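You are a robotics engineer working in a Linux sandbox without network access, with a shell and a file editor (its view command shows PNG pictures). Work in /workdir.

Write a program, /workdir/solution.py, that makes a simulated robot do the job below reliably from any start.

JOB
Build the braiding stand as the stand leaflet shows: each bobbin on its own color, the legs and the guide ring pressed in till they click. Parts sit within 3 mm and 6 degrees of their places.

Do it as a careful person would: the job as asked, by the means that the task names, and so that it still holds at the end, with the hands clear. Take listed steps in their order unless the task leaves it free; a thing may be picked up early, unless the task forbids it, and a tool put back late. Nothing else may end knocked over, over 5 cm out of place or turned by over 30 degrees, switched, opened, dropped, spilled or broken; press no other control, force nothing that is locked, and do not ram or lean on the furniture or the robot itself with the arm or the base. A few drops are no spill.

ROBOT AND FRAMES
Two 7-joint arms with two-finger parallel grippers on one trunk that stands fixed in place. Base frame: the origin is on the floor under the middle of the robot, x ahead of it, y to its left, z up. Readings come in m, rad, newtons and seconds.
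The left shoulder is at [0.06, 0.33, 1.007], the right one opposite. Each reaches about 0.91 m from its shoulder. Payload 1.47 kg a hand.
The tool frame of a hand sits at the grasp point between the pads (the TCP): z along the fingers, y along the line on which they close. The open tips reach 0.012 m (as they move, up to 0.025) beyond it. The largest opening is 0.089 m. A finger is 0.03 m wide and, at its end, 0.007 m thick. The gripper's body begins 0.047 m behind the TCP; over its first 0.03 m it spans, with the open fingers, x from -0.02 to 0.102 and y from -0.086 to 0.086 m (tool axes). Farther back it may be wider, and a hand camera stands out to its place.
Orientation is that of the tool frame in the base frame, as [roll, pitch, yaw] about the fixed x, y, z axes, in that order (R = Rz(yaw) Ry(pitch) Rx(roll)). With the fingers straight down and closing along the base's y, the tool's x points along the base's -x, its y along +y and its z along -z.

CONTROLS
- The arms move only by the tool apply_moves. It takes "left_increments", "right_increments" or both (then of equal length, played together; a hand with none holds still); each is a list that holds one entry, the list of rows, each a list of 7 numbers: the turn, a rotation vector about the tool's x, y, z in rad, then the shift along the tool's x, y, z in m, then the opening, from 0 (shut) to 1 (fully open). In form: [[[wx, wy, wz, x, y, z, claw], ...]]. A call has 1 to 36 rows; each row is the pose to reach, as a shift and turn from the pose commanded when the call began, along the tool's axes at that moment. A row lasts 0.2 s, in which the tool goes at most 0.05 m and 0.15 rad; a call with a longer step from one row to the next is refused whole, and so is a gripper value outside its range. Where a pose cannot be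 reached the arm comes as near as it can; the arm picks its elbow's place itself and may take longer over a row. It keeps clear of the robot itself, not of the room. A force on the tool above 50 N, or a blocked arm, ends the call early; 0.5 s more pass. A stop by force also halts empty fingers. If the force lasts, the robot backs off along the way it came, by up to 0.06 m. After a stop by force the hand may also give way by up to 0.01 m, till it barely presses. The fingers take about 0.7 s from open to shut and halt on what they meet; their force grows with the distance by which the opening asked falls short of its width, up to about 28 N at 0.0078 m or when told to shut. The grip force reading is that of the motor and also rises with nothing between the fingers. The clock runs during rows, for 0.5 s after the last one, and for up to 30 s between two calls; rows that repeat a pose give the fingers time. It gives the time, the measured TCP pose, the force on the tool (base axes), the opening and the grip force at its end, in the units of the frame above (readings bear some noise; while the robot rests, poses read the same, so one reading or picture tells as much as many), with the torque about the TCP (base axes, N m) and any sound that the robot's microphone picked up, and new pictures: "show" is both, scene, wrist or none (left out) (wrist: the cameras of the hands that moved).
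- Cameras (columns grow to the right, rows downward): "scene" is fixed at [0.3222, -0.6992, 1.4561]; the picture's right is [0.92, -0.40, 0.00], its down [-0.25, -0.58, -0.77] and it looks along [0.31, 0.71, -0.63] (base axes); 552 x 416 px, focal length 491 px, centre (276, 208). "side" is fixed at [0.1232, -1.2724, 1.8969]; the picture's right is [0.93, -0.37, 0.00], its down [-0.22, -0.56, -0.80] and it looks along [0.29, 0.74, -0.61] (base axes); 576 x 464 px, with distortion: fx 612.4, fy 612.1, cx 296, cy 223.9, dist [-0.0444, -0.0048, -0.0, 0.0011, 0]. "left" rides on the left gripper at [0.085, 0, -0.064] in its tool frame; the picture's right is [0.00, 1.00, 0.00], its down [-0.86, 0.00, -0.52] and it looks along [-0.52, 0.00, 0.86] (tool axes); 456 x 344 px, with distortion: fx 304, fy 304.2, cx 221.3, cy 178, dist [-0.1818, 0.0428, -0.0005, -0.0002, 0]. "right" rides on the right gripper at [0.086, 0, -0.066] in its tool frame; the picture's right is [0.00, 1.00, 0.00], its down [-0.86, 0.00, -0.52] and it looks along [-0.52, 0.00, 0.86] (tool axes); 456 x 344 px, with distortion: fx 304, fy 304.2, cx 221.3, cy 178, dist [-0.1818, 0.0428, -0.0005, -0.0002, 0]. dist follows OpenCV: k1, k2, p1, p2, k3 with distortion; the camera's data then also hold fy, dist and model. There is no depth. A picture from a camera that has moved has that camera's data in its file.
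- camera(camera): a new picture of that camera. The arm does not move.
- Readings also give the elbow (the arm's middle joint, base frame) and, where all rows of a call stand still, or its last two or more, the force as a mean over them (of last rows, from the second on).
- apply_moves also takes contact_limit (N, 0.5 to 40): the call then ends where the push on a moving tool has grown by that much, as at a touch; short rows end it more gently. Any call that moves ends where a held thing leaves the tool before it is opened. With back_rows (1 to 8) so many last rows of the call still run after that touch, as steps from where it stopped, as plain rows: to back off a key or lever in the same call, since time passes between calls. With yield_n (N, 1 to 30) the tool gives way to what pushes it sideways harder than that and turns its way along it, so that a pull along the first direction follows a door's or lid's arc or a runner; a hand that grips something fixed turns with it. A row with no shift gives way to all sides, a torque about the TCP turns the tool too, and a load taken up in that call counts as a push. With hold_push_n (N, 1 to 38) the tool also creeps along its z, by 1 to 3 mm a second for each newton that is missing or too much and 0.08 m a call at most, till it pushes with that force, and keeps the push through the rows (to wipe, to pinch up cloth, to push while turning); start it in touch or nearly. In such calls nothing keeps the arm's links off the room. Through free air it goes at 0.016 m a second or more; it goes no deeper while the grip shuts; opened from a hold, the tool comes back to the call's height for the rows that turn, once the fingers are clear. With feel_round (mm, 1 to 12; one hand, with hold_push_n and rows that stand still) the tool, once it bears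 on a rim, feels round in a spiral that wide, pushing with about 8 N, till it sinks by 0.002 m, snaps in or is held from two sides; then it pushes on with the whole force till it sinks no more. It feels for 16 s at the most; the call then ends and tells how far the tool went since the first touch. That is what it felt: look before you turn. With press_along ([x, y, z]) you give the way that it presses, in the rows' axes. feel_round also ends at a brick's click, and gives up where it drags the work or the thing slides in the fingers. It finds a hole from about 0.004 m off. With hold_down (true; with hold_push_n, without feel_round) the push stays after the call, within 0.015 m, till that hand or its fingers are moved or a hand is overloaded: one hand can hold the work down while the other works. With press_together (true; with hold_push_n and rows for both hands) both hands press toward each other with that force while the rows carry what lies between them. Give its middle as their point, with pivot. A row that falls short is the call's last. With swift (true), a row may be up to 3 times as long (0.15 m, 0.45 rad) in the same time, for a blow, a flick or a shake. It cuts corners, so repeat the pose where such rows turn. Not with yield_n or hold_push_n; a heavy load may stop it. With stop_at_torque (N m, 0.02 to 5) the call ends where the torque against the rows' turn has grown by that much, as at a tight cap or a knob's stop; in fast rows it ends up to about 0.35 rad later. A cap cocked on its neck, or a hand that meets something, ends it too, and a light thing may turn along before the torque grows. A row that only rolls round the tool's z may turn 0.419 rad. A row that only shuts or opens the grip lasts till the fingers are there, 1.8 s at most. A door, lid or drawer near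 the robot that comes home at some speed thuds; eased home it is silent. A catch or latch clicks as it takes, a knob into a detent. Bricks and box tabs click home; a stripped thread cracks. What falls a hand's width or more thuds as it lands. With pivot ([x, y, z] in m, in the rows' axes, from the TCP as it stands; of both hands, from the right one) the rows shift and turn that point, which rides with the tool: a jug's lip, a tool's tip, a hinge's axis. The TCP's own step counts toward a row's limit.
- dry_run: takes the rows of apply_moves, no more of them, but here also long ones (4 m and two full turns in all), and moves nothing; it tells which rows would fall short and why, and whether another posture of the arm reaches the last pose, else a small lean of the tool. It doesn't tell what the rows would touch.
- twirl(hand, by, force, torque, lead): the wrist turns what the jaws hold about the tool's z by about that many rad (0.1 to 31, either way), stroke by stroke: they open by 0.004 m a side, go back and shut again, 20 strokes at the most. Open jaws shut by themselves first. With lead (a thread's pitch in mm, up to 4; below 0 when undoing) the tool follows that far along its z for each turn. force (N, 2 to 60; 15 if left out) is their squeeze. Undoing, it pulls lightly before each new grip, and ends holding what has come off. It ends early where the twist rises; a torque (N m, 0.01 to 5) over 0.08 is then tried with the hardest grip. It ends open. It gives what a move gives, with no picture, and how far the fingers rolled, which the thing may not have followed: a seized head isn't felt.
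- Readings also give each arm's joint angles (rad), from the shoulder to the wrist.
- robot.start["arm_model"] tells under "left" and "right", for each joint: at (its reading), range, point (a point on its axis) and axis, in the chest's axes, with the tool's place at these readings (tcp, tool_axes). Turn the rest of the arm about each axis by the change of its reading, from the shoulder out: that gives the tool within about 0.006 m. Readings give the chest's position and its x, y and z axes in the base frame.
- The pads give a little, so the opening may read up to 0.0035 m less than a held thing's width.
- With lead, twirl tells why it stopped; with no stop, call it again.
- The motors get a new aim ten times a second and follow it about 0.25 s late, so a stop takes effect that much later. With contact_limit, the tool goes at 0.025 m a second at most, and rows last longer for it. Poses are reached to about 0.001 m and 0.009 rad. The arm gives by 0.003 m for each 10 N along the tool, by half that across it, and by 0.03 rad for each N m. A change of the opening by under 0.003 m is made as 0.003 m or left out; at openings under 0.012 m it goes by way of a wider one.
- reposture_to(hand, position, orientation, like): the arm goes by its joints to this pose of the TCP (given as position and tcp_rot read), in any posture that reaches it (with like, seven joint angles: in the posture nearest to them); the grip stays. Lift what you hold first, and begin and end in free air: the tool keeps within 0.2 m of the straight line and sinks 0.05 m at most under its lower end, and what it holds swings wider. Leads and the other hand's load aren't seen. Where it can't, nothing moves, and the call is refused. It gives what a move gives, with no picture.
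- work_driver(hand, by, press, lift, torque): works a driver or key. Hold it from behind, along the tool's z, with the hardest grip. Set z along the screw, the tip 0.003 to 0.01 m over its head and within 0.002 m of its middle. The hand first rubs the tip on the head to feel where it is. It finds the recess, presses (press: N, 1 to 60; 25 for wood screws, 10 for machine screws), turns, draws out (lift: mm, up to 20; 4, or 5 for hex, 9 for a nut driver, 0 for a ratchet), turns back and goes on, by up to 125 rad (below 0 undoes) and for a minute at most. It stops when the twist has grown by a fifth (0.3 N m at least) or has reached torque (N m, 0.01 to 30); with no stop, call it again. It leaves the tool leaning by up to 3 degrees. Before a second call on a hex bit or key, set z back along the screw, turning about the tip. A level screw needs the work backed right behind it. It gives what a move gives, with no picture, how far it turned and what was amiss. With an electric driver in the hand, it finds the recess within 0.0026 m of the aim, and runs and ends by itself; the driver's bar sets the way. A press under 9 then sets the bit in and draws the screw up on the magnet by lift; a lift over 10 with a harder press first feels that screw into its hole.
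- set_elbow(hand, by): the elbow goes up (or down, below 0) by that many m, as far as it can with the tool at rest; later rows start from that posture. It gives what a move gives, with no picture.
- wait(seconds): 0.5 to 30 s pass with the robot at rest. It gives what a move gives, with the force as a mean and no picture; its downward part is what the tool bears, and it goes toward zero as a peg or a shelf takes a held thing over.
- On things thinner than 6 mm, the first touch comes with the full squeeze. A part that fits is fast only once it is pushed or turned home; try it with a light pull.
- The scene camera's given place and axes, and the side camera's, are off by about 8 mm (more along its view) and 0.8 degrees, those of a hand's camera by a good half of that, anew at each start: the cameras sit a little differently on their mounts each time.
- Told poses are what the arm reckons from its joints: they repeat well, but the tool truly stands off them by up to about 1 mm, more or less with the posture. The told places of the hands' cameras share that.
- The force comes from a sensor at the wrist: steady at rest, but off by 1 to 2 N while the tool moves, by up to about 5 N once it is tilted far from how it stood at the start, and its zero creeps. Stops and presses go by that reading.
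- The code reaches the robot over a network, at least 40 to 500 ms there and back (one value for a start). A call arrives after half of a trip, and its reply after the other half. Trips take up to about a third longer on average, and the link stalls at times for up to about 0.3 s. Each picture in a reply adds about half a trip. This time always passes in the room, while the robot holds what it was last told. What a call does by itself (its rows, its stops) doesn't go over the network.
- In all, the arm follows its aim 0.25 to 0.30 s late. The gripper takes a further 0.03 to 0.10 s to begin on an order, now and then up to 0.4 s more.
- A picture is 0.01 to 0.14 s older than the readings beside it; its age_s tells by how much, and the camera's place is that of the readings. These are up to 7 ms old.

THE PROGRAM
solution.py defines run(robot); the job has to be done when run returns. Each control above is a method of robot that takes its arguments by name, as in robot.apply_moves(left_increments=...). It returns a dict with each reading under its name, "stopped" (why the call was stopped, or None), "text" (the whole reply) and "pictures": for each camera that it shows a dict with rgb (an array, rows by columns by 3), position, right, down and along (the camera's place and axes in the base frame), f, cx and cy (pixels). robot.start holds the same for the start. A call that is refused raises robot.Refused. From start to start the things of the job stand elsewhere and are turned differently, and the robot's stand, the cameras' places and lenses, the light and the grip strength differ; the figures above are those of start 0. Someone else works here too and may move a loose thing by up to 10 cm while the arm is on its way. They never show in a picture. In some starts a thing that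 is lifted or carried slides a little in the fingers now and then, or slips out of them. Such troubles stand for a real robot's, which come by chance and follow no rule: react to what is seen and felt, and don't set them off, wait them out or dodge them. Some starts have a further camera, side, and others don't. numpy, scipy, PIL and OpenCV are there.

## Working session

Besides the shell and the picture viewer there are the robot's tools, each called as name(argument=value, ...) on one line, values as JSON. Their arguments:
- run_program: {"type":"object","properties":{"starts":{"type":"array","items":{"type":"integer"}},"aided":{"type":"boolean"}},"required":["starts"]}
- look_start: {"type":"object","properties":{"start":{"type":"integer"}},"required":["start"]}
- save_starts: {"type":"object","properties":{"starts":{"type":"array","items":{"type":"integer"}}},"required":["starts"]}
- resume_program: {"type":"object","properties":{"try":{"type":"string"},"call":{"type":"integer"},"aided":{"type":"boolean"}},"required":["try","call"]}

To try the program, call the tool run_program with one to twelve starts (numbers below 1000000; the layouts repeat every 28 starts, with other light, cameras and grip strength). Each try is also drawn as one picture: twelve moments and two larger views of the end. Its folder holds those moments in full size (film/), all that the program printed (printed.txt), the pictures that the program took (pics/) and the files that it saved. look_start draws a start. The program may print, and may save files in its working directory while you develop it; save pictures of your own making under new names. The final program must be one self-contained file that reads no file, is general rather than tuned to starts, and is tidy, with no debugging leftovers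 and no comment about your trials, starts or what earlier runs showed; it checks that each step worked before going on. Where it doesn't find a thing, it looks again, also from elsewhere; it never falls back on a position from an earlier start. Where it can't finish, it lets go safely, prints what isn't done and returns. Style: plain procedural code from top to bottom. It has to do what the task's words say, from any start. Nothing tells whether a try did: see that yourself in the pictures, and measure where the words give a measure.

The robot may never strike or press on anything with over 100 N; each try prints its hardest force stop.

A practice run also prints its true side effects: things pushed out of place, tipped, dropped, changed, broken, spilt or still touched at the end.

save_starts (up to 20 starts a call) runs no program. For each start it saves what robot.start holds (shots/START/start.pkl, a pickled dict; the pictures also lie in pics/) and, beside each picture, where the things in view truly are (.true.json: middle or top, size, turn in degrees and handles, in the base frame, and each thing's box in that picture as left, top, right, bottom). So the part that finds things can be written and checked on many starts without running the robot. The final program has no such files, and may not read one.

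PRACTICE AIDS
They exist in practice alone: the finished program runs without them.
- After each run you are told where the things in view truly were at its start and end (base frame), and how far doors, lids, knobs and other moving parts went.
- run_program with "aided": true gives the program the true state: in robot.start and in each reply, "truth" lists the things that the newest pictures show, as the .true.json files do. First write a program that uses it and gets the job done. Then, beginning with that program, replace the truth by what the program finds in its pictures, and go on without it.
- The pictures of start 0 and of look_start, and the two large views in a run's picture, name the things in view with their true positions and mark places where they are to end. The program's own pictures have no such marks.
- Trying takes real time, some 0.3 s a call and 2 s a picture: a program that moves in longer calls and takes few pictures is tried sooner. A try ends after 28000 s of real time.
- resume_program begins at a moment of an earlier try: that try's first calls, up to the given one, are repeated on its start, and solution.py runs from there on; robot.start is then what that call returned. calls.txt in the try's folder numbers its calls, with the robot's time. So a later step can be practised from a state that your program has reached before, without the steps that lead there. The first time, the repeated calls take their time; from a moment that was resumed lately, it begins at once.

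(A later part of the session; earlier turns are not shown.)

```bash
cd /workdir; cat src/p1.py src/p4.py src/p5.py
```

```text
"""Builds the braiding stand in the leaflet's order: weights, bobbins, legs, top, guide ring.

Lengths are in m. A pose is a 4x4 matrix in the robot's base frame; a part's pose sits at its
middle with z along its axis. The stand's frame sits in the middle of the base's upper face,
with x toward the red spot and y toward the green one.
"""
import contextlib
import itertools

import cv2
import numpy as np
from scipy.ndimage import gaussian_filter, maximum_filter
from scipy.spatial.transform import Rotation
from scipy.special import expit

UP = np.array([0.0, 0.0, 1.0])
FLIP = np.diag([1.0, -1.0, -1.0, 1.0])
HANDS = ('left', 'right')
FULL_OPENING = 0.089
REACH, UPPER_ARM, FOREARM = 0.641, 0.298, 0.352  # the reach is from the shoulder to the middle of the wrist
ROOM = 0.014  # how much wider than a part the fingers open
STANDOFF = 0.06  # how far back from a grasp the hand waits and looks
HOVER = 0.012  # how far above its pin or socket a part waits

# The kit, in the stand's frame.
SPOTS = {'red': (0.066, 0.0), 'green': (0.0, 0.066), 'yellow': (-0.066, 0.0), 'blue': (0.0, -0.066)}
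SPOT_RADIUS = 0.0213
SOCKETS = [(0.036, -0.036), (0.036, 0.036), (-0.036, -0.036), (-0.036, 0.036)]
TABLE_Z, BOARD_Z, WALL_Y = -0.0308, -0.0228, 0.59
BOARD_MIDDLE, BOARD_HALF = np.array([-0.04, 0.0]), np.array([0.165, 0.325])
RACK_PLACES = [(x, 0.17, 0.052) for x in (-0.13, -0.07, -0.01, 0.05)]
TOP_PLACE = (0.02, -0.225, -0.0003)
FIXTURES = (  # boxes: middle and half sizes
    [((-0.04, 0.0, -0.0268), (0.165, 0.325, 0.004)),
     ((0.0, 0.0, -0.0114), (0.092, 0.092, 0.0114)),
     ((-0.04, 0.17, -0.0138), (0.118, 0.018, 0.009))]
    + [((0.02, -0.225 + y, -0.0148), (0.05, 0.005, 0.008)) for y in (-0.037, 0.037)]
    + [((x, y, -0.0168), (0.02, 0.02, 0.006)) for x in (-0.082, 0.082) for y in (-0.082, 0.082)])

# The parts.
#   stack  cylinders (radius, from, to, material)     bores  (x, y, radius), seen on both ends
#   width  what the fingers close on                  grip   the point (y, z) that they pinch
#   entry  height above its seat where it engages     flips  whether either end may be up
#   proud  how far above its seat it stays till it is pressed in
PARTS = {
    'large weight': dict(stack=[(0.020, -0.007, 0.007, 'brass')], bores=[(0, 0, 0.0036)],
                         width=0.040, grip=(0, 0), entry=0.033, flips=True),
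    'small weight': dict(stack=[(0.014, -0.007, 0.007, 'brass')], bores=[(0, 0, 0.0036)],
                         width=0.028, grip=(0, 0), entry=0.019, flips=True),
    'top': dict(stack=[(0.070, -0.0065, 0.0065, 'wood')],
                bores=[(0, 0, 0.0217)] + [(x, y, 0.0043) for x, y in SOCKETS],
                width=0.054, grip=(0.0433, 0), entry=0.0125, flips=True),
    'ring': dict(stack=[(0.021, -0.0105, 0.0025, 'black'), (0.027, 0.0025, 0.0085, 'black'),
                        (0.025, 0.0085, 0.0105, 'gloss')], bores=[(0, 0, 0.0175)], funnel=(0.020, 0.0025),
                 width=0.054, grip=(0, 0.0065), entry=0.013, flips=False, proud=0.004)}
BOBBINS = [colour + ' bobbin' for colour in SPOTS]
PARTS.update({name: dict(stack=[(0.015, -0.018, -0.013, 'wood'), (0.0137, -0.013, 0.013, name.split()[0]),
                                (0.015, 0.013, 0.018, 'wood')], bores=[(0, 0, 0.0036)],
                         width=0.030, grip=(0, 0), entry=0.022, flips=True) for name in BOBBINS})
LEGS = ['leg %d' % number for number in (1, 2, 3, 4)]
PARTS.update({name: dict(stack=[(0.0046, -0.071, -0.058, 'wood'), (0.0079, -0.058, 0.058, 'wood'),
                                (0.0036, 0.058, 0.071, 'wood')], bores=[],
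                         width=0.016, grip=(0, 0.038), entry=0.0135, flips=False, proud=0.001) for name in LEGS})

# The middle of each part in the finished stand, in the leaflet's order.
SEATS = {'large weight': (0, 0, 0.007), 'small weight': (0, 0, 0.021),
         **{name: (*spot, 0.018) for name, spot in zip(BOBBINS, SPOTS.values())},
         **{name: (*socket, 0.0572) for name, socket in zip(LEGS, SOCKETS)},
         'top': (0, 0, 0.122), 'ring': (0, 0, 0.126)}

# The materials' hues (from, to, in degrees) and their least chroma.
HUES = {'red': (-36, -5, 0.62), 'wood': (-62, -42, 0.3), 'brass': (-90, -59, 0.27), 'yellow': (-85, -59, 0.55),
        'green': (-160, -85, 0.25), 'blue': (55, 140, 0.2)}
LEAST_MERIT = 0.45
STANDING = (0.002, 0.002, 0.001, 0.004, 0.004, 0.05)  # how far a part that stands upright may be off its known pose


class Setback(Exception):
    """A step did not work; the message tells what was amiss."""


# ---------------------------------------------------------------- geometry

def pose(place=(0, 0, 0), turn=(0, 0, 0)):
    """The pose at a place, turned by a rotation vector."""
    result = np.eye(4)
    result[:3, :3] = cv2.Rodrigues(np.array(turn, float))[0]
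    result[:3, 3] = place
    return result


def inverse(frame):
    return np.linalg.inv(frame)


def moved(frame, points):
    """Points given in a frame (or in each of many frames), in the frame's parent."""
    return np.asarray(points, float) @ np.swapaxes(frame[..., :3, :3], -1, -2) + frame[..., None, :3, 3]


def shifted(frame, shift):
    result = frame.copy()
    result[..., :3, 3] += shift
    return result


def norm(vectors):
    return np.linalg.norm(vectors, axis=-1)


def unit(vectors):
    return vectors / (norm(vectors)[..., None] + 1e-12)


def turn_of(frame):
    return Rotation.from_matrix(frame[:3, :3]).as_rotvec()


def angle_between(a, b):
    return float(np.arccos(np.clip(a @ b, -1, 1)))


def wrapped(angle):
    return (angle + np.pi) % (2 * np.pi) - np.pi


def hand_pose(heading, tilt):
    """Fingers down, the camera toward a heading; a tilt above 0 swings the tips toward the camera's side."""
    return pose(turn=heading * UP) @ pose(turn=(0, -tilt, 0)) @ FLIP


def height_of(name):
    stack = PARTS[name]['stack']
    return stack[-1][2] - stack[0][1]


def radius_of(name):
    return max(piece[0] for piece in PARTS[name]['stack'])


def box(frame, half):
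    return inverse(frame), np.array(half, float), False


def cylinder(frame, radius, low, high):
    return inverse(frame @ pose((0, 0, (low + high) / 2))), np.array([radius, radius, (high - low) / 2]), True


def part_solids(name, frame):
    return [cylinder(frame, *piece[:3]) for piece in PARTS[name]['stack']]


def fixture_solids(stand):
    pins = [cylinder(stand @ pose((x, y, 0)), 0.0028, 0, 0.022) for x, y in SPOTS.values()]
    return [box(stand @ pose(middle), half) for middle, half in FIXTURES] + pins + [cylinder(stand, 0.0028, 0, 0.033)]


def distance_to(solids, points):
    """How far each point is from the nearest solid; below 0 inside."""
    points = np.asarray(points, np.float32)
    flat = points.reshape(-1, 3).T
    nearest = np.full(flat.shape[1], 1.0, np.float32)
    for to_local, half, is_round in solids:
        to_local, half = to_local.astype(np.float32), half.astype(np.float32)
        local = np.abs(to_local[:3, :3] @ flat + to_local[:3, 3:])
        if is_round:
            over = np.stack([np.sqrt(local[0] ** 2 + local[1] ** 2) - half[0], local[2] - half[2]])
        else:
            over = local - half[:, None]
        outside = np.sqrt((np.maximum(over, 0) ** 2).sum(0))
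        nearest = np.minimum(nearest, outside + np.minimum(over.max(0), 0))
    return nearest.reshape(points.shape[:-1])


def hidden(solids, points, eye, grown=0.0):
    """Whether a solid, grown by that much, stands between each point and the eye."""
    result = np.zeros(len(points), bool)
    for to_local, half, is_round in solids:
        start = moved(to_local, points)
        way = moved(to_local, [eye]) - start + 1e-12
        half = half + grown
        first, second = (-half - start) / way, (half - start) / way
        enter, leave = np.minimum(first, second).max(1), np.maximum(first, second).min(1)
        if is_round:
            a, b = (way[:, :2] ** 2).sum(1), (start[:, :2] * way[:, :2]).sum(1)
            root = np.sqrt(np.maximum(b * b - a * ((start[:, :2] ** 2).sum(1) - half[0] ** 2), 0))
            enter, leave = np.maximum(enter, (-b - root) / a), np.minimum(leave, (-b + root) / a)
        result |= (np.maximum(enter, 0) < np.minimum(leave, 1))
    return result


def ground_height(stand, points):
    """The height of the table, board, base, rack or rail under each point."""
    local = moved(inverse(stand), points)[..., :2]
    height = np.full(local.shape[:-1], TABLE_Z)
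    for middle, half in FIXTURES:
        over = (np.abs(local - middle[:2]) <= half[:2]).all(-1)
        height = np.where(over, np.maximum(height, middle[2] + half[2]), height)
    return height + stand[2, 3]


# ---------------------------------------------------------------- the hand's shape

def tip_reach(opening):
    """How far the fingertips stand beyond the tool point; they swing on links."""
    return np.sqrt(0.055 ** 2 - (opening / 2 - 0.009) ** 2) - 0.030


def finger_solids(tool, opening):
    tip, side = tip_reach(opening), opening / 2
    pieces = [((side + 0.004, tip - 0.02), (0.015, 0.004, 0.02)),
              ((side + 0.008, tip - 0.03), (0.008, 0.007, 0.022)),
              ((side + 0.014, tip - 0.056), (0.015, 0.016, 0.016))]
    return [box(tool @ pose((0, sign * y, z)), half) for sign in (-1, 1) for (y, z), half in pieces]


def hand_balls(opening):
    """Balls (x, y, z, radius) that cover the hand; all but those of the pads include a margin."""
    tip, side = tip_reach(opening), opening / 2
    half = [(x, side + 0.004, tip - back, 0.004) for x in (-0.0115, 0, 0.0115) for back in (0.004, 0.013, 0.024, 0.035)]
    half += [(0, side + 0.008, tip - back, 0.008) for back in (0.017, 0.028)]
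    half += [(x, side + 0.008, tip - 0.048, 0.011) for x in (-0.008, 0.008)]
    half += [(0, 0.042 + 0.37 * opening, tip - 0.072, 0.016), (0, 0.028, -0.066, 0.026),
             (-0.012, 0.042, -0.056, 0.013), (0.012, 0.042, -0.056, 0.013),
             (0, 0.022, -0.10, 0.036), (0, 0.012, -0.14, 0.044)]
    middle = [(0, 0, -0.066, 0.026), (0, 0, -0.18, 0.052), (0, 0, -0.24, 0.052),
              (0.091, 0, -0.077, 0.028), (0.055, 0, -0.105, 0.016), (-0.044, 0, -0.098, 0.031)]
    return np.array(half + [(x, -y, z, radius) for x, y, z, radius in half] + middle)


# ---------------------------------------------------------------- moving

def measured(job, hand):
    reading = job['reading']
    frame = pose(reading[hand + '_position'])
    frame[:3, :3] = Rotation.from_euler('xyz', reading[hand + '_tcp_rot']).as_matrix()
    return frame


def opening_of(job, hand):
    return job['reading'][hand + '_opening']


def force_on(job, hand):
    reading = job['reading']
    return np.array(reading.get(hand + '_mean force', reading[hand + '_contact_force']), float)


def rows_for(job, hand, poses):
    steps = [inverse(job['aim'][hand]) @ frame for frame in poses]
    claw = float(np.clip(job['claw'][hand] / FULL_OPENING, 0, 1))
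    return {hand + '_increments': [[[*turn_of(step).tolist(), *step[:3, 3].tolist(), claw] for step in steps]]}


def send(job, hand, poses, loaded=False, **options):
    """Plays poses as rows and keeps track of the commanded pose. Gives the reason for a stop, or None."""
    reading = job['reading'] = job['robot'].apply_moves(**rows_for(job, hand, poses), **options)
    job['clicks'] += any(word in str(reading.get('heard')) for word in ('snap', 'click'))
    lag = inverse(poses[-1]) @ measured(job, hand)
    if reading['stopped'] or (not loaded and (norm(lag[:3, 3]) > 0.0025 or norm(turn_of(lag)) > 0.015)):
        job['aim'][hand] = measured(job, hand)
    else:
        share = 0.0 if loaded else 0.25
        job['aim'][hand] = poses[-1] @ pose(share * lag[:3, 3], share * turn_of(lag))
    return reading['stopped']


def heading_of(job, hand, tools):
    """The wrist's turn about the upright, 0 with the camera on the side away from the shoulder."""
    away = tools[..., :3, 3] - job['shoulder'][hand]
    twist = np.arctan2(tools[..., 1, 0] + tools[..., 0, 1], tools[..., 0, 0] - tools[..., 1, 1])
    outward = np.arctan2(away[..., 1], away[..., 0])
    turn = wrapped(twist - outward)
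    return turn, outward + turn


def wrist_of(job, hand, tools):
    """The middle of the wrist; its last joints are offset from the tool's axis toward the shoulder."""
    axis = tools[..., :3, 2]
    flange = tools[..., :3, 3] - 0.247 * axis
    back = job['shoulder'][hand] - flange
    return flange + 0.076 * unit(back - (back * axis).sum(-1)[..., None] * axis)


def reach_left(job, hand, tools):
    return REACH - norm(wrist_of(job, hand, tools) - job['shoulder'][hand])


def within_reach(job, hand, tools, spare=0.0):
    """The poses drawn level toward the shoulder, as far as the arm needs."""
    for _ in range(3):
        back = unit((job['shoulder'][hand] - wrist_of(job, hand, tools)) * (1, 1, 0))
        tools = shifted(tools, back * np.maximum(spare - reach_left(job, hand, tools), 0)[..., None])
    return tools


def obstacles(job, without=()):
    """All that the hand must keep clear of. The leaflet is a slope that rises behind the board and the parts."""
    stand = job['stand']
    foot = max([0.155] + [(inverse(stand) @ frame)[0, 3] + 0.028 for frame in job['parts'].values()])
    solids = fixture_solids(stand) + [
        box(stand @ pose((0.25, 0, TABLE_Z - 0.1)), (0.5, 1, 0.1)),
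        box(stand @ pose((0, WALL_Y + 0.1, 0)), (1, 0.1, 1)),
        box(stand @ pose((foot, 0, TABLE_Z), (0, 0.52, 0)) @ pose((0.1, 0, 0.12)), (0.1, 1, 0.22))]
    return solids + [cylinder(frame, radius_of(name), -height_of(name) / 2, height_of(name) / 2)
                     for name, frame in job['parts'].items() if name not in without]


def held_balls(name, grasp):
    """Balls that cover a held part, in the tool's frame; grasp is the part's pose in that frame."""
    radius, half = radius_of(name), height_of(name) / 2
    size = min(radius, half)
    rim = circle(0, 0, 0, radius - size)[::2, :2] if radius > size else np.zeros((1, 2))
    points = [(x, y, z) for x, y in rim for z in np.linspace(size - half, half - size, int(half / size + 0.9))]
    return np.c_[moved(grasp, points), np.full(len(points), size)]


def gaps(job, hand, tools, balls, solids):
    """For each pose, the free space around each ball and around the wrist."""
    points = np.concatenate([moved(tools, balls[:, :3]), wrist_of(job, hand, tools)[..., None, :]], -2)
    return distance_to(solids, points) - np.append(balls[:, 3], 0.075)


def between(job, hand, start, end, pace=0.04):
    """Poses on the straight way from one pose to another, with the wrist turning inside its range."""
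    headings = [float(heading_of(job, hand, frame)[1]) for frame in (start, end)]
    swings = [turn_of(frame @ inverse(hand_pose(heading, 0))) for frame, heading in zip((start, end), headings)]
    turn = abs(headings[1] - headings[0]) + norm(swings[1] - swings[0])
    count = int(np.ceil(max(norm(end[:3, 3] - start[:3, 3]) / pace, turn / 0.14, 1e-6)))
    return [pose(start[:3, 3] * (1 - t) + end[:3, 3] * t, swings[0] * (1 - t) + swings[1] * t)
            @ hand_pose(headings[0] * (1 - t) + headings[1] * t, 0) for t in np.arange(1, count + 1) / count]


def move(job, hand, end):
    """Goes straight to a pose through free air."""
    for _ in range(5):
        poses = between(job, hand, job['aim'][hand], end)
        stop = send(job, hand, poses[:20])
        if stop:
            raise Setback(stop)
        lag = inverse(end) @ measured(job, hand)
        if norm(lag[:3, 3]) < 0.003 and norm(turn_of(lag)) < 0.02:
            return
    raise Setback('the %s arm fell short of a pose' % hand)


def tuck_elbow(job, hand):
    """Brings an elbow that has swung out to the side back up, away from the wall."""
    shoulder = job['shoulder'][hand]
    side = unit(np.cross(UP, wrist_of(job, hand, job['aim'][hand]) - shoulder))
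    swing = (job['reading'][hand + '_elbow'] - shoulder) @ side
    if swing > 0.045 or swing < -0.12:
        job['reading'] = job['robot'].set_elbow(hand=hand, by=0.1)
        job['aim'][hand] = measured(job, hand)


def travel(job, hand, goal):
    """Goes up, across and down to a pose, no higher than it takes to stay well clear of everything."""
    start, (name, grasp) = job['aim'][hand], job['held'] or (None, None)
    balls = hand_balls(opening_of(job, hand))
    balls = np.vstack([balls, held_balls(name, grasp)]) if name else balls
    solids = obstacles(job, [name])
    least = min(0.004, gaps(job, hand, np.array([start, goal]), balls, solids).min() - 0.002)
    routes = []
    for lift, spare in itertools.product(np.arange(0, 0.27, 0.03), (0.002, 0.04)):
        height = max(start[2, 3], goal[2, 3]) + lift
        corners = [within_reach(job, hand, shifted(end, (height - end[2, 3]) * UP), spare) for end in (start, goal)]
        corners = [start, *corners, goal]
        poses = np.array([step for ends in zip(corners, corners[1:]) for step in between(job, hand, *ends, 0.012)])
        free = gaps(job, hand, poses, balls, solids).min(1)
        if free.min() > least and reach_left(job, hand, poses).min() > -0.005:
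            routes.append((np.exp(-free / 0.008).sum() + 6 * lift + 5 * spare, corners))
    if not routes:
        raise Setback('no free way for the %s hand' % hand)
    corners = min(routes, key=lambda route: route[0])[1]
    if norm((corners[1] - start)[:3, 3]) > 0.004:
        move(job, hand, corners[1])
    tuck_elbow(job, hand)
    if norm((corners[2] - goal)[:3, 3]) > 0.004:
        move(job, hand, corners[2])
    move(job, hand, goal)


def set_fingers(job, hand, opening):
    job['claw'][hand] = opening
    send(job, hand, [job['aim'][hand]], loaded=True)


def photograph(job, hand):
    view = make_view(job['robot'].camera(camera=hand)['pictures'][hand])
    view.update(camera=view['told'] @ job['mount'][hand], board=job['board'][hand],
                fingers=finger_solids(measured(job, hand), opening_of(job, hand)))
    return view


# ---------------------------------------------------------------- looking around

def parking_pose(hand):
    return shifted(hand_pose(0, 0.2), (0.38, 0.31 if hand == 'left' else -0.38, 1.09))


def unfold(job, hands):
    """Takes arms by their joints into the resting posture: elbow up, wrist in the middle of its range."""
    waiting = list(hands)
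    for hand in hands * 2:
        if hand in waiting:
            tool = parking_pose(hand)
            try:
                job['reading'] = job['robot'].reposture_to(
                    hand=hand, position=tool[:3, 3].tolist(), like=[0, -0.65, 0, 2.35, 0, 1.2, 0],
                    orientation=Rotation.from_matrix(tool[:3, :3]).as_euler('xyz').tolist())
            except job['robot'].Refused:
                continue
            job['aim'][hand] = measured(job, hand)
            waiting.remove(hand)
    for hand in hands:
        move(job, hand, parking_pose(hand))


def park(job, hand):
    """Takes a hand off the table and unwinds its arm if the joints have drifted."""
    travel(job, hand, parking_pose(hand))
    if np.abs(job['reading'][hand + '_joint angles'][::2]).max() > 1:
        unfold(job, [hand])


def gaze(job, hand, target, heading, tilt, distance):
    """The tool's pose with which its camera looks at a point from that far, or the nearest in reach."""
    tool = hand_pose(heading, tilt)
    lens = np.array([0.085, 0, -0.064]) + distance * np.array([-0.516, 0, 0.857])
    return within_reach(job, hand, shifted(tool, target - tool[:3, :3] @ lens), 0.01)


def set_stand(job, stand):
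    """Takes a better estimate of the stand's frame; all that was placed against the former one goes along."""
    change = stand @ inverse(job['stand'])
    job['parts'] = {name: change @ frame for name, frame in job['parts'].items()}
    for view in job['views']:
        view['camera'] = change @ view['camera']
    job['stand'] = job['stands'][job['hand']] = stand


def use_hand(job, hand):
    """Parks the other hand, so that this one has the table to itself, and takes up this hand's reckoning."""
    if hand != job['hand']:
        park(job, job['hand'])
        job['hand'] = hand
        set_stand(job, job['stands'][hand])


def find_base(job):
    """A first estimate of the stand's frame, from the start's pictures or else from a sweep over the table."""
    pictures = job['robot'].start['pictures']
    views = [make_view(pictures[camera]) for camera in HANDS if camera in pictures]
    sweep = [(hand, x, side * y) for x, y in ((0.62, 0.0), (0.6, 0.25), (0.8, 0.1), (0.45, 0.1))
             for hand, side in zip(HANDS, (1, -1))]
    while True:
        for view in views:
            stand = spot_base(view)
            if stand is not None:
                return stand
        if not sweep:
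            raise Setback('the base was not found')
        hand, x, y = sweep.pop(0)
        move(job, hand, gaze(job, hand, np.array([x, y, 0.76]), 0, 0.5, 0.42))
        views = [photograph(job, hand)]
        move(job, hand, parking_pose(hand))


def survey_poses(job, hand):
    """Views that together cover this hand's half of the table; the last three circle the base."""
    side = 1 if hand == 'left' else -1
    away = job['stand'][:3, 3] - job['shoulder'][hand]
    outward = np.arctan2(away[1], away[0])
    views = [(-0.09, 0.31, 0, 0.42, 0.40), (-0.04, 0.29, side * 1.4, 0.15, 0.34), (0.07, 0.27, 0, 0.7, 0.38),
             (-0.10, 0.08, 0, 0.42, 0.37),
             (0, 0, outward + side * 1.1, 0.25, 0.29), (0.04, 0, outward, 0.75, 0.31),
             (0, 0, outward - side * 0.9, 0.25, 0.29)]
    return [gaze(job, hand, job['stand'][:3, 3] + (x, side * y, -0.015), *rest) for x, y, *rest in views]


def survey(job, hand):
    use_hand(job, hand)
    views = []
    for tool in survey_poses(job, hand):
        try:
            travel(job, hand, tool)
        except Setback as setback:
            print('a view was left out:', setback)
        views.append(photograph(job, hand))
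    return views


def calibrate(job, hand, views):
    """Finds how this hand's camera sits on its mount, and where the base is, from views all round the base."""
    spotted = [(view, spot_base(view)) for view in views]
    spotted = [(view, stand) for view, stand in spotted if stand is not None]
    if len(spotted) < 2:
        raise Setback('the %s camera did not see the base often enough' % hand)
    stand = pose(np.median([stand[:3, 3] for _, stand in spotted], 0), turn_of(spotted[0][1])[2] * UP)

    def in_camera(change, view):
        return inverse(view['told'] @ pose(change[:3], change[3:6])) @ stand @ pose(change[6:9], change[9] * UP)

    spread = [0.004] * 3 + [0.008] * 3 + [0.01] * 3 + [0.02]
    change, shares = align('base', [view for view, _ in spotted], in_camera, spread, [], (12, 8, 5, 3, 2, 2))
    if np.median(shares) < 0.5:
        raise Setback('the %s camera could not be calibrated' % hand)
    job['mount'][hand] = pose(change[:3], change[3:6])
    for view in views:
        view['camera'] = view['told'] @ job['mount'][hand]
    return stand @ pose(change[6:9], change[9] * UP)


def blockers_of(job, without=()):
    """What may hide a part from a camera: the base, the rack and the other parts."""
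    return fixture_solids(job['stand'])[1:3] + [solid for name, frame in job['parts'].items() if name not in without
                                                for solid in part_solids(name, frame)]


def refit_stand(job, views, blockers, spread):
    """Corrects the stand's frame by the spots and sockets in view. Tells whether they matched."""
    stand, shares = fit('base', job['stand'], views, (spread, spread, spread / 3, 0, 0, 3 * spread), blockers)
    if max(shares) > 0.45:
        set_stand(job, stand)
    return max(shares) > 0.45


def take_stock(job):
    """Looks the table over with both hands and finds every part that is not yet built in."""
    job['views'], job['moved'] = [], set()
    for hand in sorted(HANDS, key=lambda hand: hand != job['hand']):
        views = survey(job, hand)
        if not job['board'][hand] or not refit_stand(job, views[-3:], blockers_of(job)[2:], 0.005):
            set_stand(job, calibrate(job, hand, views))
        job['board'][hand].update(colour=board_colour(views, job['stand']), height=job['stand'][2, 3] + BOARD_Z)
        job['views'] += views
    for name in [name for name in job['parts'] if name not in job['done']]:
        blockers, place = blockers_of(job, [name]), job['parts'][name][:3, 3]
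        views = views_of(place + (height_of(name) / 2 - 0.01) * UP, job['views'], blockers)
        if views and (name in LEGS + ['top'] or norm(place - seat_of(job, name)[:3, 3]) < 0.006):
            merit, job['parts'][name] = judge(name, job['parts'][name], views, blockers, STANDING)
            if merit > LEAST_MERIT:
                continue
        del job['parts'][name]
    missing = [name for name in SEATS if name not in job['parts']]
    job['parts'].update(find_parts(missing, job['views'], job['stand'], job['parts']))


def new_job(robot):
    """The state of the work: what the robot was last told, what it knows of the table, and what is done."""
    start = robot.start
    job = dict(robot=robot, reading=start, clicks=0, hand='left', held=None, parts={}, views=[], done=[], doubts=[],
               claw={hand: FULL_OPENING for hand in HANDS}, mount={hand: np.eye(4) for hand in HANDS},
               board={hand: {} for hand in HANDS})
    job['way out'] = None
    job['aim'] = {hand: measured(job, hand) for hand in HANDS}
    job['shoulder'] = {hand: np.add(start['chest position'], start['arm_model'][hand]['point'][0]) for hand in HANDS}
    return job


def get_ready(job):
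    """Brings the arms into their working posture and finds the base; the rack and the rails go with it."""
    unfold(job, HANDS)
    job['stand'] = find_base(job)
    job['stands'] = {hand: job['stand'] for hand in HANDS}
    job['parts'] = {name: job['stand'] @ pose(place) for name, place in zip(LEGS + ['top'], RACK_PLACES + [TOP_PLACE])}
```

```bash
cd /workdir; cat src/p6.py src/p7.py; cat src/dev_rec.py
```

```text
# ---------------------------------------------------------------- planning

def spins():
    """Turns about a part's axis, in steps of 5 degrees."""
    return np.array([pose(turn=angle * UP) for angle in np.radians(np.arange(0, 360, 5))])


def standoff(job, hand, tools):
    """The poses from which the hand comes to these, and to which it draws back."""
    return within_reach(job, hand, tools @ pose((0, 0, -STANDOFF)), 0.003)


def grasps_for(name):
    """The ways to hold a part, as poses of the tool in the part's frame, and the cost of each for a poor hold."""
    part, tools, costs = PARTS[name], [], []
    tip, (side, height) = tip_reach(part['width']), part['grip']
    line = [(0, 0, z) for radius, low, high, _ in part['stack'] if 2 * radius > part['width'] - 0.003
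            for z in np.arange(low + 0.0005, high, 0.001)]
    ways = ([(0, 0, side), (0, 0, -side)] if side else
            itertools.product(np.radians(np.arange(-90, 91, 10)), (-0.007, 0, 0.007), [0]))
    for (lean, shift, side), depth in itertools.product(ways, (0.001, 0.003, 0.0045, 0.008, 0.012, 0.0155)):
        tool = pose((0, side, height)) @ hand_pose(0, lean) @ pose((shift, 0, depth - tip))
        across, _, along = moved(inverse(tool), line).T
        covered = ((np.abs(across) < 0.0125) & (along < tip) & (along > tip - 0.035)).sum()
        if covered > 3 and (lean or not shift):
            tools.append(tool)
            costs.append(6 / covered + 25 * abs(shift) + depth)
    return np.array(tools), np.array(costs)


def wrist_bend(job, hand, tools):
    """The angle by which the hand points down from the line of the forearm, with the elbow up."""
    arm = wrist_of(job, hand, tools) - job['shoulder'][hand]
    length, outward = norm(arm), unit(arm * (1, 1, 0))
    corner = np.arccos(np.clip((FOREARM ** 2 + length ** 2 - UPPER_ARM ** 2) / (2 * FOREARM * length), -1, 1))
    pitch = np.arctan2(-tools[:, 2, 2], (tools[:, :3, 2] * outward).sum(1))
    return pitch - (corner + 0.224 - np.arcsin(arm[:, 2] / length))


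def pose_costs(job, hand, tools, name, frame, width, rise):
    """What speaks against each pose for taking or leaving a part that is at frame; inf rules a pose out.

    The open hand comes and goes along its fingers; closed to the width, it rises or sinks by rise.
    """
    shape, tools = tools.shape[:-2], tools.reshape(-1, 4, 4)
    raised, back = shifted(tools, rise * UP), standoff(job, hand, tools)
    halfway = (tools + back) / 2
    tilt, turn = np.arccos(np.clip(-tools[:, 2, 2], -1, 1)), heading_of(job, hand, tools)[0]
    spare = np.min([reach_left(job, hand, poses) for poses in (tools, raised)], 0)
    bend = np.minimum(wrist_bend(job, hand, tools), wrist_bend(job, hand, back))
    costs = (tilt ** 2 + 0.02 * turn ** 2 + 0.5 * (turn / 2.3) ** 6 + 0.7 * np.exp(-spare / 0.015)
             + 0.7 * expit((0.15 - bend) / 0.1))
    costs[(tilt > 1.1) | (np.abs(turn) > 2.6) | (spare < 0.002)] = np.inf
    solids = obstacles(job, [name])
    upright = solids[len(FIXTURES):]
    own = [] if name == 'top' else part_solids(name, frame)
    for poses, opening, things, scale in (
            (tools, width, solids, 0.0015), (tools, width + ROOM, solids, 0.0015), (tools, width + ROOM, upright, 0.003),
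            (halfway, width + ROOM, solids + own, 0.003), (back, width + ROOM, solids + own, 0.005),
            (raised, width, solids, 0.005)):
        live = np.flatnonzero(np.isfinite(costs))
        free = gaps(job, hand, poses[live], hand_balls(opening), things).min(1)
        costs[live] += np.where(free < 0.001, np.inf, np.exp(-np.maximum(free, 0) / scale))
    return costs.reshape(shape)


def plan(job, hand, name, target):
    """The best way for a hand to bring a part to a target.

    Gives its cost, the part's pose and the tool's as it is taken, and the part's pose as it is left.
    """
    part, step = PARTS[name], 18 if name == 'top' else 1
    grasps, hold = grasps_for(name)
    tools, best = spins()[:, None] @ grasps, (np.inf, None, None, None)
    rest = shifted(target, part.get('proud', 0) * UP)
    places = pose_costs(job, hand, rest @ tools, name, rest, part['width'], part['entry'] + HOVER)
    places = places.reshape(-1, step, len(grasps))
    for frame in [job['parts'][name]] + [job['parts'][name] @ FLIP] * part['flips']:
        wrist_turns = 3 - np.einsum('...ij,ij', (frame @ tools)[..., :3, :3], job['aim'][hand][:3, :3])
        costs = (pose_costs(job, hand, frame @ tools, name, frame, part['width'], 0.03) + 0.04 * wrist_turns
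                 + hold + np.tile(places.min(0), (len(places), 1)))
        spin, grasp = np.unravel_index(costs.argmin(), costs.shape)
        if costs[spin, grasp] < best[0]:
            turn = places[:, spin % step, grasp].argmin() * step + spin % step - spin
            best = costs[spin, grasp], frame, frame @ tools[spin, grasp], target @ spins()[turn]
    return best


def seat_of(job, name):
    return job['stand'] @ pose(SEATS[name])


def free_patch(job, name):
    """A place on the board with room for a part and the fingers, as near to both hands as can be."""
    size = max(radius_of(name), height_of(name) / 2)
    grid = np.mgrid[-1:1:28j, -1:1:56j].reshape(2, -1).T * (BOARD_HALF - 0.03) + BOARD_MIDDLE
    points = moved(job['stand'], np.c_[grid, np.full(len(grid), BOARD_Z + 0.01)])
    others = [solid for other, frame in job['parts'].items() if other != name for solid in part_solids(other, frame)]
    room = distance_to(fixture_solids(job['stand'])[1:] + others, points) - size
    far = np.max([norm(points - job['shoulder'][hand]) for hand in HANDS], 0)
    return points[np.argmin(far + np.exp(-room / 0.015))]


def resting_pose(job, name, frame, place):
    """A part's pose where, turned like frame, it rests at a place."""
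    frame = shifted(frame, -frame[:3, 3])
    return shifted(frame, (*place[:2], resting_heights(name, frame, place[None], job['stand'])[0]))


def choose(job, name):
    """The hand for a part and where it is to bring it: its seat, or else first a free patch, for a better grasp.

    On that patch the part is left upright, or leaning so little that it rights itself, or lying toward the arm.
    """
    options = [(plan(job, hand, name, seat_of(job, name))[0], hand, None) for hand in HANDS]
    if min(option[0] for option in options) > 5:
        place = free_patch(job, name)
        tilts = {0: 3, 0.25: 3.3, -0.25: 3.3, 0.5: 4, -0.5: 4, np.pi / 2: 6} if name in BOBBINS else {0: 3}
        for hand, (tilt, cost) in itertools.product(HANDS, ({np.pi / 2: 3} if name in LEGS else tilts).items()):
            away = place - job['shoulder'][hand]
            turned = pose(turn=np.arctan2(away[1], away[0]) * UP) @ pose(turn=(0, tilt, 0))
            target = resting_pose(job, name, turned, place)
            options.append((plan(job, hand, name, target)[0] + cost, hand, target))
    cost, hand, target = min(options, key=lambda option: option[0])
    if cost == np.inf:
        raise Setback('no grasp was found')
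    return hand, target


# ---------------------------------------------------------------- handling

def feel_to(job, hand, end, pace=0.004):
    """Goes slowly to a pose and stops at a touch. Gives how far short it ended."""
    for _ in range(3):
        poses = between(job, hand, job['aim'][hand], end, pace)
        if send(job, hand, poses[:30], contact_limit=4) or len(poses) <= 30:
            break
    return norm((measured(job, hand) - end)[:3, 3])


def bear_down(job, hand, zero, force, depth):
    """Presses straight down, up to a click, that force or that depth, and then takes the load off.

    The arm gives sideways under load, so each step steers against the drift and the side force.
    """
    start, aim, clicks = measured(job, hand), job['aim'][hand], job['clicks']
    for _ in range(30):
        load, now = force_on(job, hand) - zero, measured(job, hand)
        if job['clicks'] > clicks or load[2] > force or now[2, 3] < start[2, 3] - depth:
            break
        step = 0.7 * (start - now)[:3, 3] + 0.0003 * load
        step[2] = -min(0.0035, 0.0015 + (force - load[2]) / 3000)
        ahead = shifted(job['aim'][hand], step) @ pose(turn=0.7 * turn_of(inverse(now) @ start))
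        if send(job, hand, [ahead] * 2, loaded=True):
            break
    back = shifted(aim, (measured(job, hand) - start)[2, 3] * UP)
    send(job, hand, between(job, hand, job['aim'][hand], back, 0.008), loaded=True)


def look_again(job, hand, name):
    """Renews a part's pose from a close picture. Tells whether it was still where it was thought to be."""
    known, close, blockers = job['parts'][name], photograph(job, hand), blockers_of(job, [name])
    merit, frame = judge(name, known, [close], blockers, STANDING)
    if merit < LEAST_MERIT or name not in LEGS + ['top']:
        merit, frame = search_near(name, known[:3, 3], [close], job['stand'], blockers)
        if merit < LEAST_MERIT - 0.1:
            raise Setback('it is no longer where it was seen')
        if norm((frame - known)[:3, 3]) < 0.006 and name not in job['moved']:
            merit, frame = search_near(name, frame[:3, 3], [close] + job['views'], job['stand'], blockers)
        else:
            job['moved'].add(name)
    job['parts'][name] = frame
    return norm((frame - known)[:3, 3]) < 0.01


def holds(job, hand, name):
    return abs(opening_of(job, hand) - PARTS[name]['width'] + 0.001) < 0.004


def check_hold(job, hand, name):
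    if not holds(job, hand, name):
        raise Setback('the fingers stand at %.1f mm' % (1000 * opening_of(job, hand)))


def pick_up(job, hand, name, target):
    """Takes a part and lifts it; its target is its seat where None. Gives the pose in which to leave it."""
    confirmed = False
    for _ in range(4):
        cost, frame, tool, goal = plan(job, hand, name, seat_of(job, name) if target is None else target)
        if cost == np.inf:
            raise Setback('no grasp was found')
        set_fingers(job, hand, PARTS[name]['width'] + ROOM)
        travel(job, hand, standoff(job, hand, tool))
        if confirmed:
            break
        confirmed = look_again(job, hand, name)
    else:
        raise Setback('it did not stay in one place')
    job['way out'] = job['aim'][hand]
    if feel_to(job, hand, tool) > 0.004:
        raise Setback('the fingers touched something on their way to it')
    set_fingers(job, hand, 0)
    check_hold(job, hand, name)
    lag = (inverse(tool) @ measured(job, hand))[:3, 3] * (1, 0, 1)  # the fingers centre the part along y
    job['held'] = name, shifted(inverse(tool) @ frame, -lag)
    job['origin'], job['way out'] = inverse(job['stand']) @ frame, None
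    move(job, hand, shifted(measured(job, hand), 0.03 * UP))
    check_hold(job, hand, name)
    return goal


def look_in_hand(job, hand):
    """Takes a picture from which it corrects both how the part sits in the fingers and where the stand is."""
    (name, grasp), view, tool = job['held'], photograph(job, hand), measured(job, hand)
    pinch = pose((0, 0, tip_reach(PARTS[name]['width']) - 0.008))
    size = np.array([radius_of(name), radius_of(name), height_of(name) / 2])

    def slid(change):
        return pinch @ pose(change[:3], change[3:6]) @ inverse(pinch) @ grasp

    def in_camera(change, view):  # the last two unknowns allow for chamfered edges
        return inverse(view['camera']) @ tool @ slid(change) @ np.diag([*(1 + change[[6, 6, 7]] / size), 1])

    results = []
    for slide, swing in itertools.product((0, -0.003, 0.003, -0.006, 0.006), (0, -0.04, 0.04, -0.1, 0.1, -0.2, 0.2)):
        spread = (0.0015, 0.0005, 0.0007 + abs(slide), 0.004, 0.015 + abs(swing), 0.004, 0.0003, 0.0003)
        change, (share,) = align(name, [view], in_camera, spread, [], (5, 3, 2, 2),
                                 np.array([0, 0, slide, 0, swing, 0, 0, 0]))
        results.append((share - 0.08 * bool(slide or swing), change))
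    share, change = max(results, key=lambda result: result[0])
    if share > 0.3:
        job['held'] = name, slid(change)
    refit_stand(job, [view], blockers_of(job, [name])[2:] + part_solids(name, tool @ job['held'][1]), 0.0015)


def thread_on(job, hand, goal, entry):
    """Lowers the held part onto its pin or into its socket, which begins at entry above the goal.

    Where it meets the rim, it lifts and tries again a little to the side, in a widening spiral.
    Tells whether it went all the way down.
    """
    name, grasp = job['held']
    tool, proud = goal @ inverse(grasp), PARTS[name].get('proud', 0)
    rim, zero = entry, force_on(job, hand)

    def gap():
        return (measured(job, hand) - tool)[2, 3]

    for count in range(16):
        aside = 0.00075 * np.sqrt(count) * np.array([np.cos(2.4 * count), np.sin(2.4 * count), 0])
        move(job, hand, shifted(tool, aside + (rim + 0.0035) * UP))
        feel_to(job, hand, shifted(tool, aside + (min(rim, entry) - 0.006) * UP), 0.0025)
        if gap() < min(rim, entry) - 0.0035:
            bear_down(job, hand, zero, 15 if name in LEGS else 6, gap() + 0.004)
            return gap() < proud + 0.0035
        rim = max(gap(), entry - 0.002)
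    return False


def let_go(job, hand, frame):
    """Opens the fingers, leaves the part at frame and draws back."""
    name = job['held'][0]
    set_fingers(job, hand, PARTS[name]['width'] + ROOM)
    job['parts'][name], job['held'] = frame, None
    move(job, hand, standoff(job, hand, measured(job, hand)))


def put_down(job, hand, goal):
    """Leaves the held part standing or lying free."""
    name, grasp = job['held']
    travel(job, hand, shifted(goal @ inverse(grasp), 0.025 * UP))
    feel_to(job, hand, shifted(goal @ inverse(grasp), -0.004 * UP))
    rights_itself = goal[2, 2] > 0.8
    job['moved'].add(name)
    let_go(job, hand, resting_pose(job, name, np.eye(4), goal[:3, 3]) if rights_itself else goal)


def insert(job, hand, on_stand, entry):
    """Brings the held part onto a pin or into a socket, at a pose in the stand's frame, and leaves it there."""
    name = job['held'][0]

    def hover():
        return shifted(job['stand'] @ on_stand @ inverse(job['held'][1]), (entry + HOVER) * UP)

    travel(job, hand, hover())
    for _ in range(3):
        check_hold(job, hand, name)
        look_in_hand(job, hand)
        move(job, hand, hover())
        if thread_on(job, hand, job['stand'] @ on_stand, entry):
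            check_hold(job, hand, name)
            let_go(job, hand, job['stand'] @ on_stand)
            return
        move(job, hand, hover())
    raise Setback('it did not go into its seat')


def press_home(job, hand, name):
    """Presses a part down with the fingertips till it clicks: a leg on its shoulder, the ring on its flange."""
    seat, clicks, is_leg = seat_of(job, name), job['clicks'], name in LEGS
    opening, height = (0.007, 0.058) if is_leg else (0.038, 0.0105)
    tools = []
    for lean in np.radians(np.arange(-30, 31, 5)):
        edge = (0, 0, -0.007 * np.tan(abs(lean))) if is_leg else (0.012 * np.sign(lean), 0, 0)
        tools.append(pose((0, 0, height + PARTS[name]['proud'] + 0.004)) @ hand_pose(0, lean)
                     @ pose(edge - tip_reach(opening) * UP))
    tools = (seat @ spins()[:, None] @ np.array(tools)).reshape(-1, 4, 4)
    costs = pose_costs(job, hand, tools, name, seat, opening, 0.01) + 8 * (1 + tools[:, 2, 2])
    if costs.min() == np.inf:
        raise Setback('no way to press it was found')
    tool = tools[costs.argmin()]
    set_fingers(job, hand, opening + ROOM * is_leg)
    travel(job, hand, (tool + standoff(job, hand, tool)) / 2)
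    job['way out'] = standoff(job, hand, tool)
    feel_to(job, hand, tool)
    zero = force_on(job, hand)
    if is_leg:
        set_fingers(job, hand, 0)
    feel_to(job, hand, shifted(measured(job, hand), -0.012 * UP))
    if job['clicks'] == clicks:
        bear_down(job, hand, zero, 42, 0.008)
    set_fingers(job, hand, opening + ROOM * is_leg)
    move(job, hand, job['way out'])
    job['way out'] = None


def in_seat(job, name, views):
    """Whether the pictures show a part in its seat."""
    seat = seat_of(job, name)
    merit, frame = judge(name, seat, views, blockers_of(job, [name]), STANDING)
    return merit > 0.3 and norm((frame - seat)[:3, 3]) < 0.005


# ---------------------------------------------------------------- the job

def build_in(job, name):
    """Does one step of the leaflet, or else sets the part down where it can be grasped better."""
    if name not in job['parts']:
        raise Setback('it was not found')
    clicks = job['clicks']
    if norm((job['parts'][name] - seat_of(job, name))[:3, 3]) > 0.006:
        hand, target = choose(job, name)
        use_hand(job, hand)
        goal = pick_up(job, hand, name, target)
        if target is not None:
            put_down(job, hand, goal)
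            return
        clicks = job['clicks']
        insert(job, hand, inverse(job['stand']) @ goal, PARTS[name]['entry'])
        if not in_seat(job, name, [photograph(job, hand)]):
            raise Setback('the picture does not show it in its seat')
    if 'proud' in PARTS[name]:
        for _ in range(3):
            if job['clicks'] == clicks:
                press_home(job, job['hand'], name)
        if job['clicks'] == clicks:
            job['doubts'].append('no click was heard from the ' + name)
    job['done'].append(name)


def free_hand(job):
    """After a setback: puts what the hand still holds back where it came from, and draws the hand clear."""
    hand = job['hand']
    if job['held'] and holds(job, hand, job['held'][0]):
        name, origin = job['held'][0], job['origin']
        try:
            if name in LEGS and origin[2, 2] > 0.9:
                insert(job, hand, origin, 0.0145)
            else:
                put_down(job, hand, job['stand'] @ origin)
        except Setback as setback:
            print('the %s could not be put back: %s' % (name, setback))
            feel_to(job, hand, shifted(job['aim'][hand], -0.3 * UP))
            let_go(job, hand, measured(job, hand) @ job['held'][1])
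    job['held'] = None
    set_fingers(job, hand, min(opening_of(job, hand) + ROOM * (job['claw'][hand] == 0), FULL_OPENING))
    way_out, job['way out'] = job['way out'], None
    move(job, hand, standoff(job, hand, job['aim'][hand]) if way_out is None else way_out)


def run(robot):
    job, setbacks, lost = new_job(robot), 0, True
    try:
        get_ready(job)
    except Setback as setback:
        print('not done: nothing was built, as', setback)
        return
    for name in SEATS:
        for _ in range(8):
            if name in job['done'] or setbacks > 12:
                break
            try:
                if lost:
                    take_stock(job)
                    lost = False
                build_in(job, name)
            except (Setback, robot.Refused) as setback:
                print('%s: %s' % (name, setback))
                setbacks, lost = setbacks + 1, True
                with contextlib.suppress(Setback, robot.Refused):
                    free_hand(job)
        if name not in job['done']:
            print('not done:', ', '.join(name for name in SEATS if name not in job['done']))
            break
    with contextlib.suppress(Setback, robot.Refused):
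        park(job, job['hand'])
    for doubt in job['doubts']:
        print('not confirmed:', doubt)


import pickle,sys,time
np.set_printoptions(precision=4,suppress=True,linewidth=170)
LOG=dict(views=[],sends=[],events=[])
JOB={}
def say(*a):
    t=JOB['job']['reading']['time'] if 'job' in JOB else 0
    LOG['events'].append('%6.1f '%t+' '.join(str(x) for x in a))
_new_job=new_job
def new_job(robot):
    JOB['job']=_new_job(robot); return JOB['job']
_photograph=photograph
def photograph(job,hand):
    robot=job['robot']; got={}
    class R:
        def camera(self,**k):
            got['r']=robot.camera(**k); return got['r']
    job['robot']=R()
    try: v=_photograph(job,hand)
    finally: job['robot']=robot
    pic=dict(got['r']['pictures'][hand])
    LOG['views'].append(dict(tag=sys._getframe(1).f_code.co_name,hand=hand,pic=pic,tool=measured(job,hand),opening=opening_of(job,hand),truth=got['r'].get('truth'),
        q=job['reading'][hand+'_joint angles'],time=job['reading']['time'],parts=dict(job['parts']),stand=job.get('stand'),held=job['held'],mount=job['mount'][hand],done=list(job['done']),board=dict(job['board'][hand])))
    JOB['truth']=got['r'].get('truth')
    return v
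_send=send
def send(job,hand,poses,loaded=False,**o):
    r=_send(job,hand,poses,loaded,**o); R=job['reading']
    who=sys._getframe(1).f_code.co_name
    LOG['sends'].append(dict(hand=hand,who=who,end=poses[-1],o=o,r={k:v for k,v in R.items() if k not in('pictures','truth')}))
    lag=(measured(job,hand)-poses[-1])[:3,3]*1000
    if who not in('move',) or r or R.get('heard') or (norm(lag)>3 and len(poses)<20):
        say('   ',who,hand[0],measured(job,hand)[:3,3],'lag',lag.round(1),'F',force_on(job,hand).round(1),'op',R[hand+'_opening'],R.get('heard') or '',('touch' if 'changed by as much' in r else r[:150]) if r else '',R[hand+'_joint angles'] if who=='move' else '')
    return r
def mm(v): return (np.array(v)*1000).round(1)
def near_truth(frame):
    T=JOB.get('truth')
    if not T: return ''
    t=min(T,key=lambda t:norm(frame[:3,3]-t['centre'])); return 'truth %s err %s tilt %s'%(t['name'],mm(frame[:3,3]-t['centre']),t['tilt'])
def wrap(name,after):
    f=globals()[name]
    def g(*a,**k):
        t=time.process_time(); r=f(*a,**k); after(r,time.process_time()-t,*a); return r
    globals()[name]=g
def deg(f): return round(float(np.degrees(np.arccos(np.clip(f[2,2],-1,1)))),1)
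wrap('choose',lambda r,t,job,name:say('CHOOSE',name,r[0],'seat' if r[1] is None else ('relay',r[1][:3,3],deg(r[1])),'%.1fs'%t))
def _plan(r,t,job,hand,name,target):
    if r[1] is None: say('  plan',hand,'none'); return
    g=inverse(r[2])@r[1]; pl=r[3]@inverse(g)
    say('  plan',hand,'%.2f'%r[0],'pick tilt %.0f turn %.1f'%(180-deg(r[2]),heading_of(job,hand,r[2])[0]),'place tilt %.0f turn %.1f'%(180-deg(pl),heading_of(job,hand,pl)[0]),'grasp',mm(g[:3,3]),'%.1fs'%t)
wrap('plan',_plan)
wrap('look_again',lambda r,t,job,hand,name:say('  look',r,job['parts'][name][:3,3],deg(job['parts'][name]),near_truth(job['parts'][name]),'%.1fs'%t))
def _judge(r,t,name,frame,*a):
    who=sys._getframe(2).f_code.co_name
    if who in('in_seat','look_again','take_stock'): say('  judge',who,name,'%.2f'%r[0],mm((r[1]-frame)[:3,3]))
wrap('judge',_judge)
def _sn(r,t,name,place,*a):
    if sys._getframe(2).f_code.co_name=='look_again': say('  search %.2f'%r[0],'' if r[1] is None else (mm(r[1][:3,3]-place),deg(r[1])))
wrap('search_near',_sn)
def _al(r,t,name,*a):
    who=sys._getframe(2).f_code.co_name
    if who=='look_in_hand': JOB.setdefault('ih',[]).append((r[1][0],r[0]))
    elif name=='base': say('  align',who,name,mm(r[0]),np.round(r[1],2))
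wrap('align',_al)
def _ih(r,t,job,hand):
    R=JOB.pop('ih'); b=max(R[1:],key=lambda x:x[0])
    say('  in hand %.2f'%R[0][0],mm(R[0][1][:5]),'alt %.2f'%b[0],mm(b[1][:5]),'TAKEN' if b[0]-.08>R[0][0] else '',near_truth(measured(job,hand)@job['held'][1]))
wrap('look_in_hand',_ih)
wrap('thread_on',lambda r,t,job,hand,goal,entry:say('  lowered',r,mm((measured(job,hand)@job['held'][1]-goal)[:3,3])))
wrap('take_stock',lambda r,t,job:say('STOCK %.0fs'%t,job['stands']['left'][:3,3],job['stands']['right'][:3,3],{n:(f[:3,3].round(3).tolist(),deg(f)) for n,f in job['parts'].items() if n not in job['done']}))
_init=Setback.__init__
def _sb(self,*a): _init(self,*a); say('SETBACK',*a)
Setback.__init__=_sb
_run=run
def run(robot):
    try: _run(robot)
    finally:
        LOG['truth']=robot.start.get('truth'); pickle.dump(LOG,open('data.pkl','wb')); open('log.txt','w').write('\n'.join(LOG['events'])+'\n')
```

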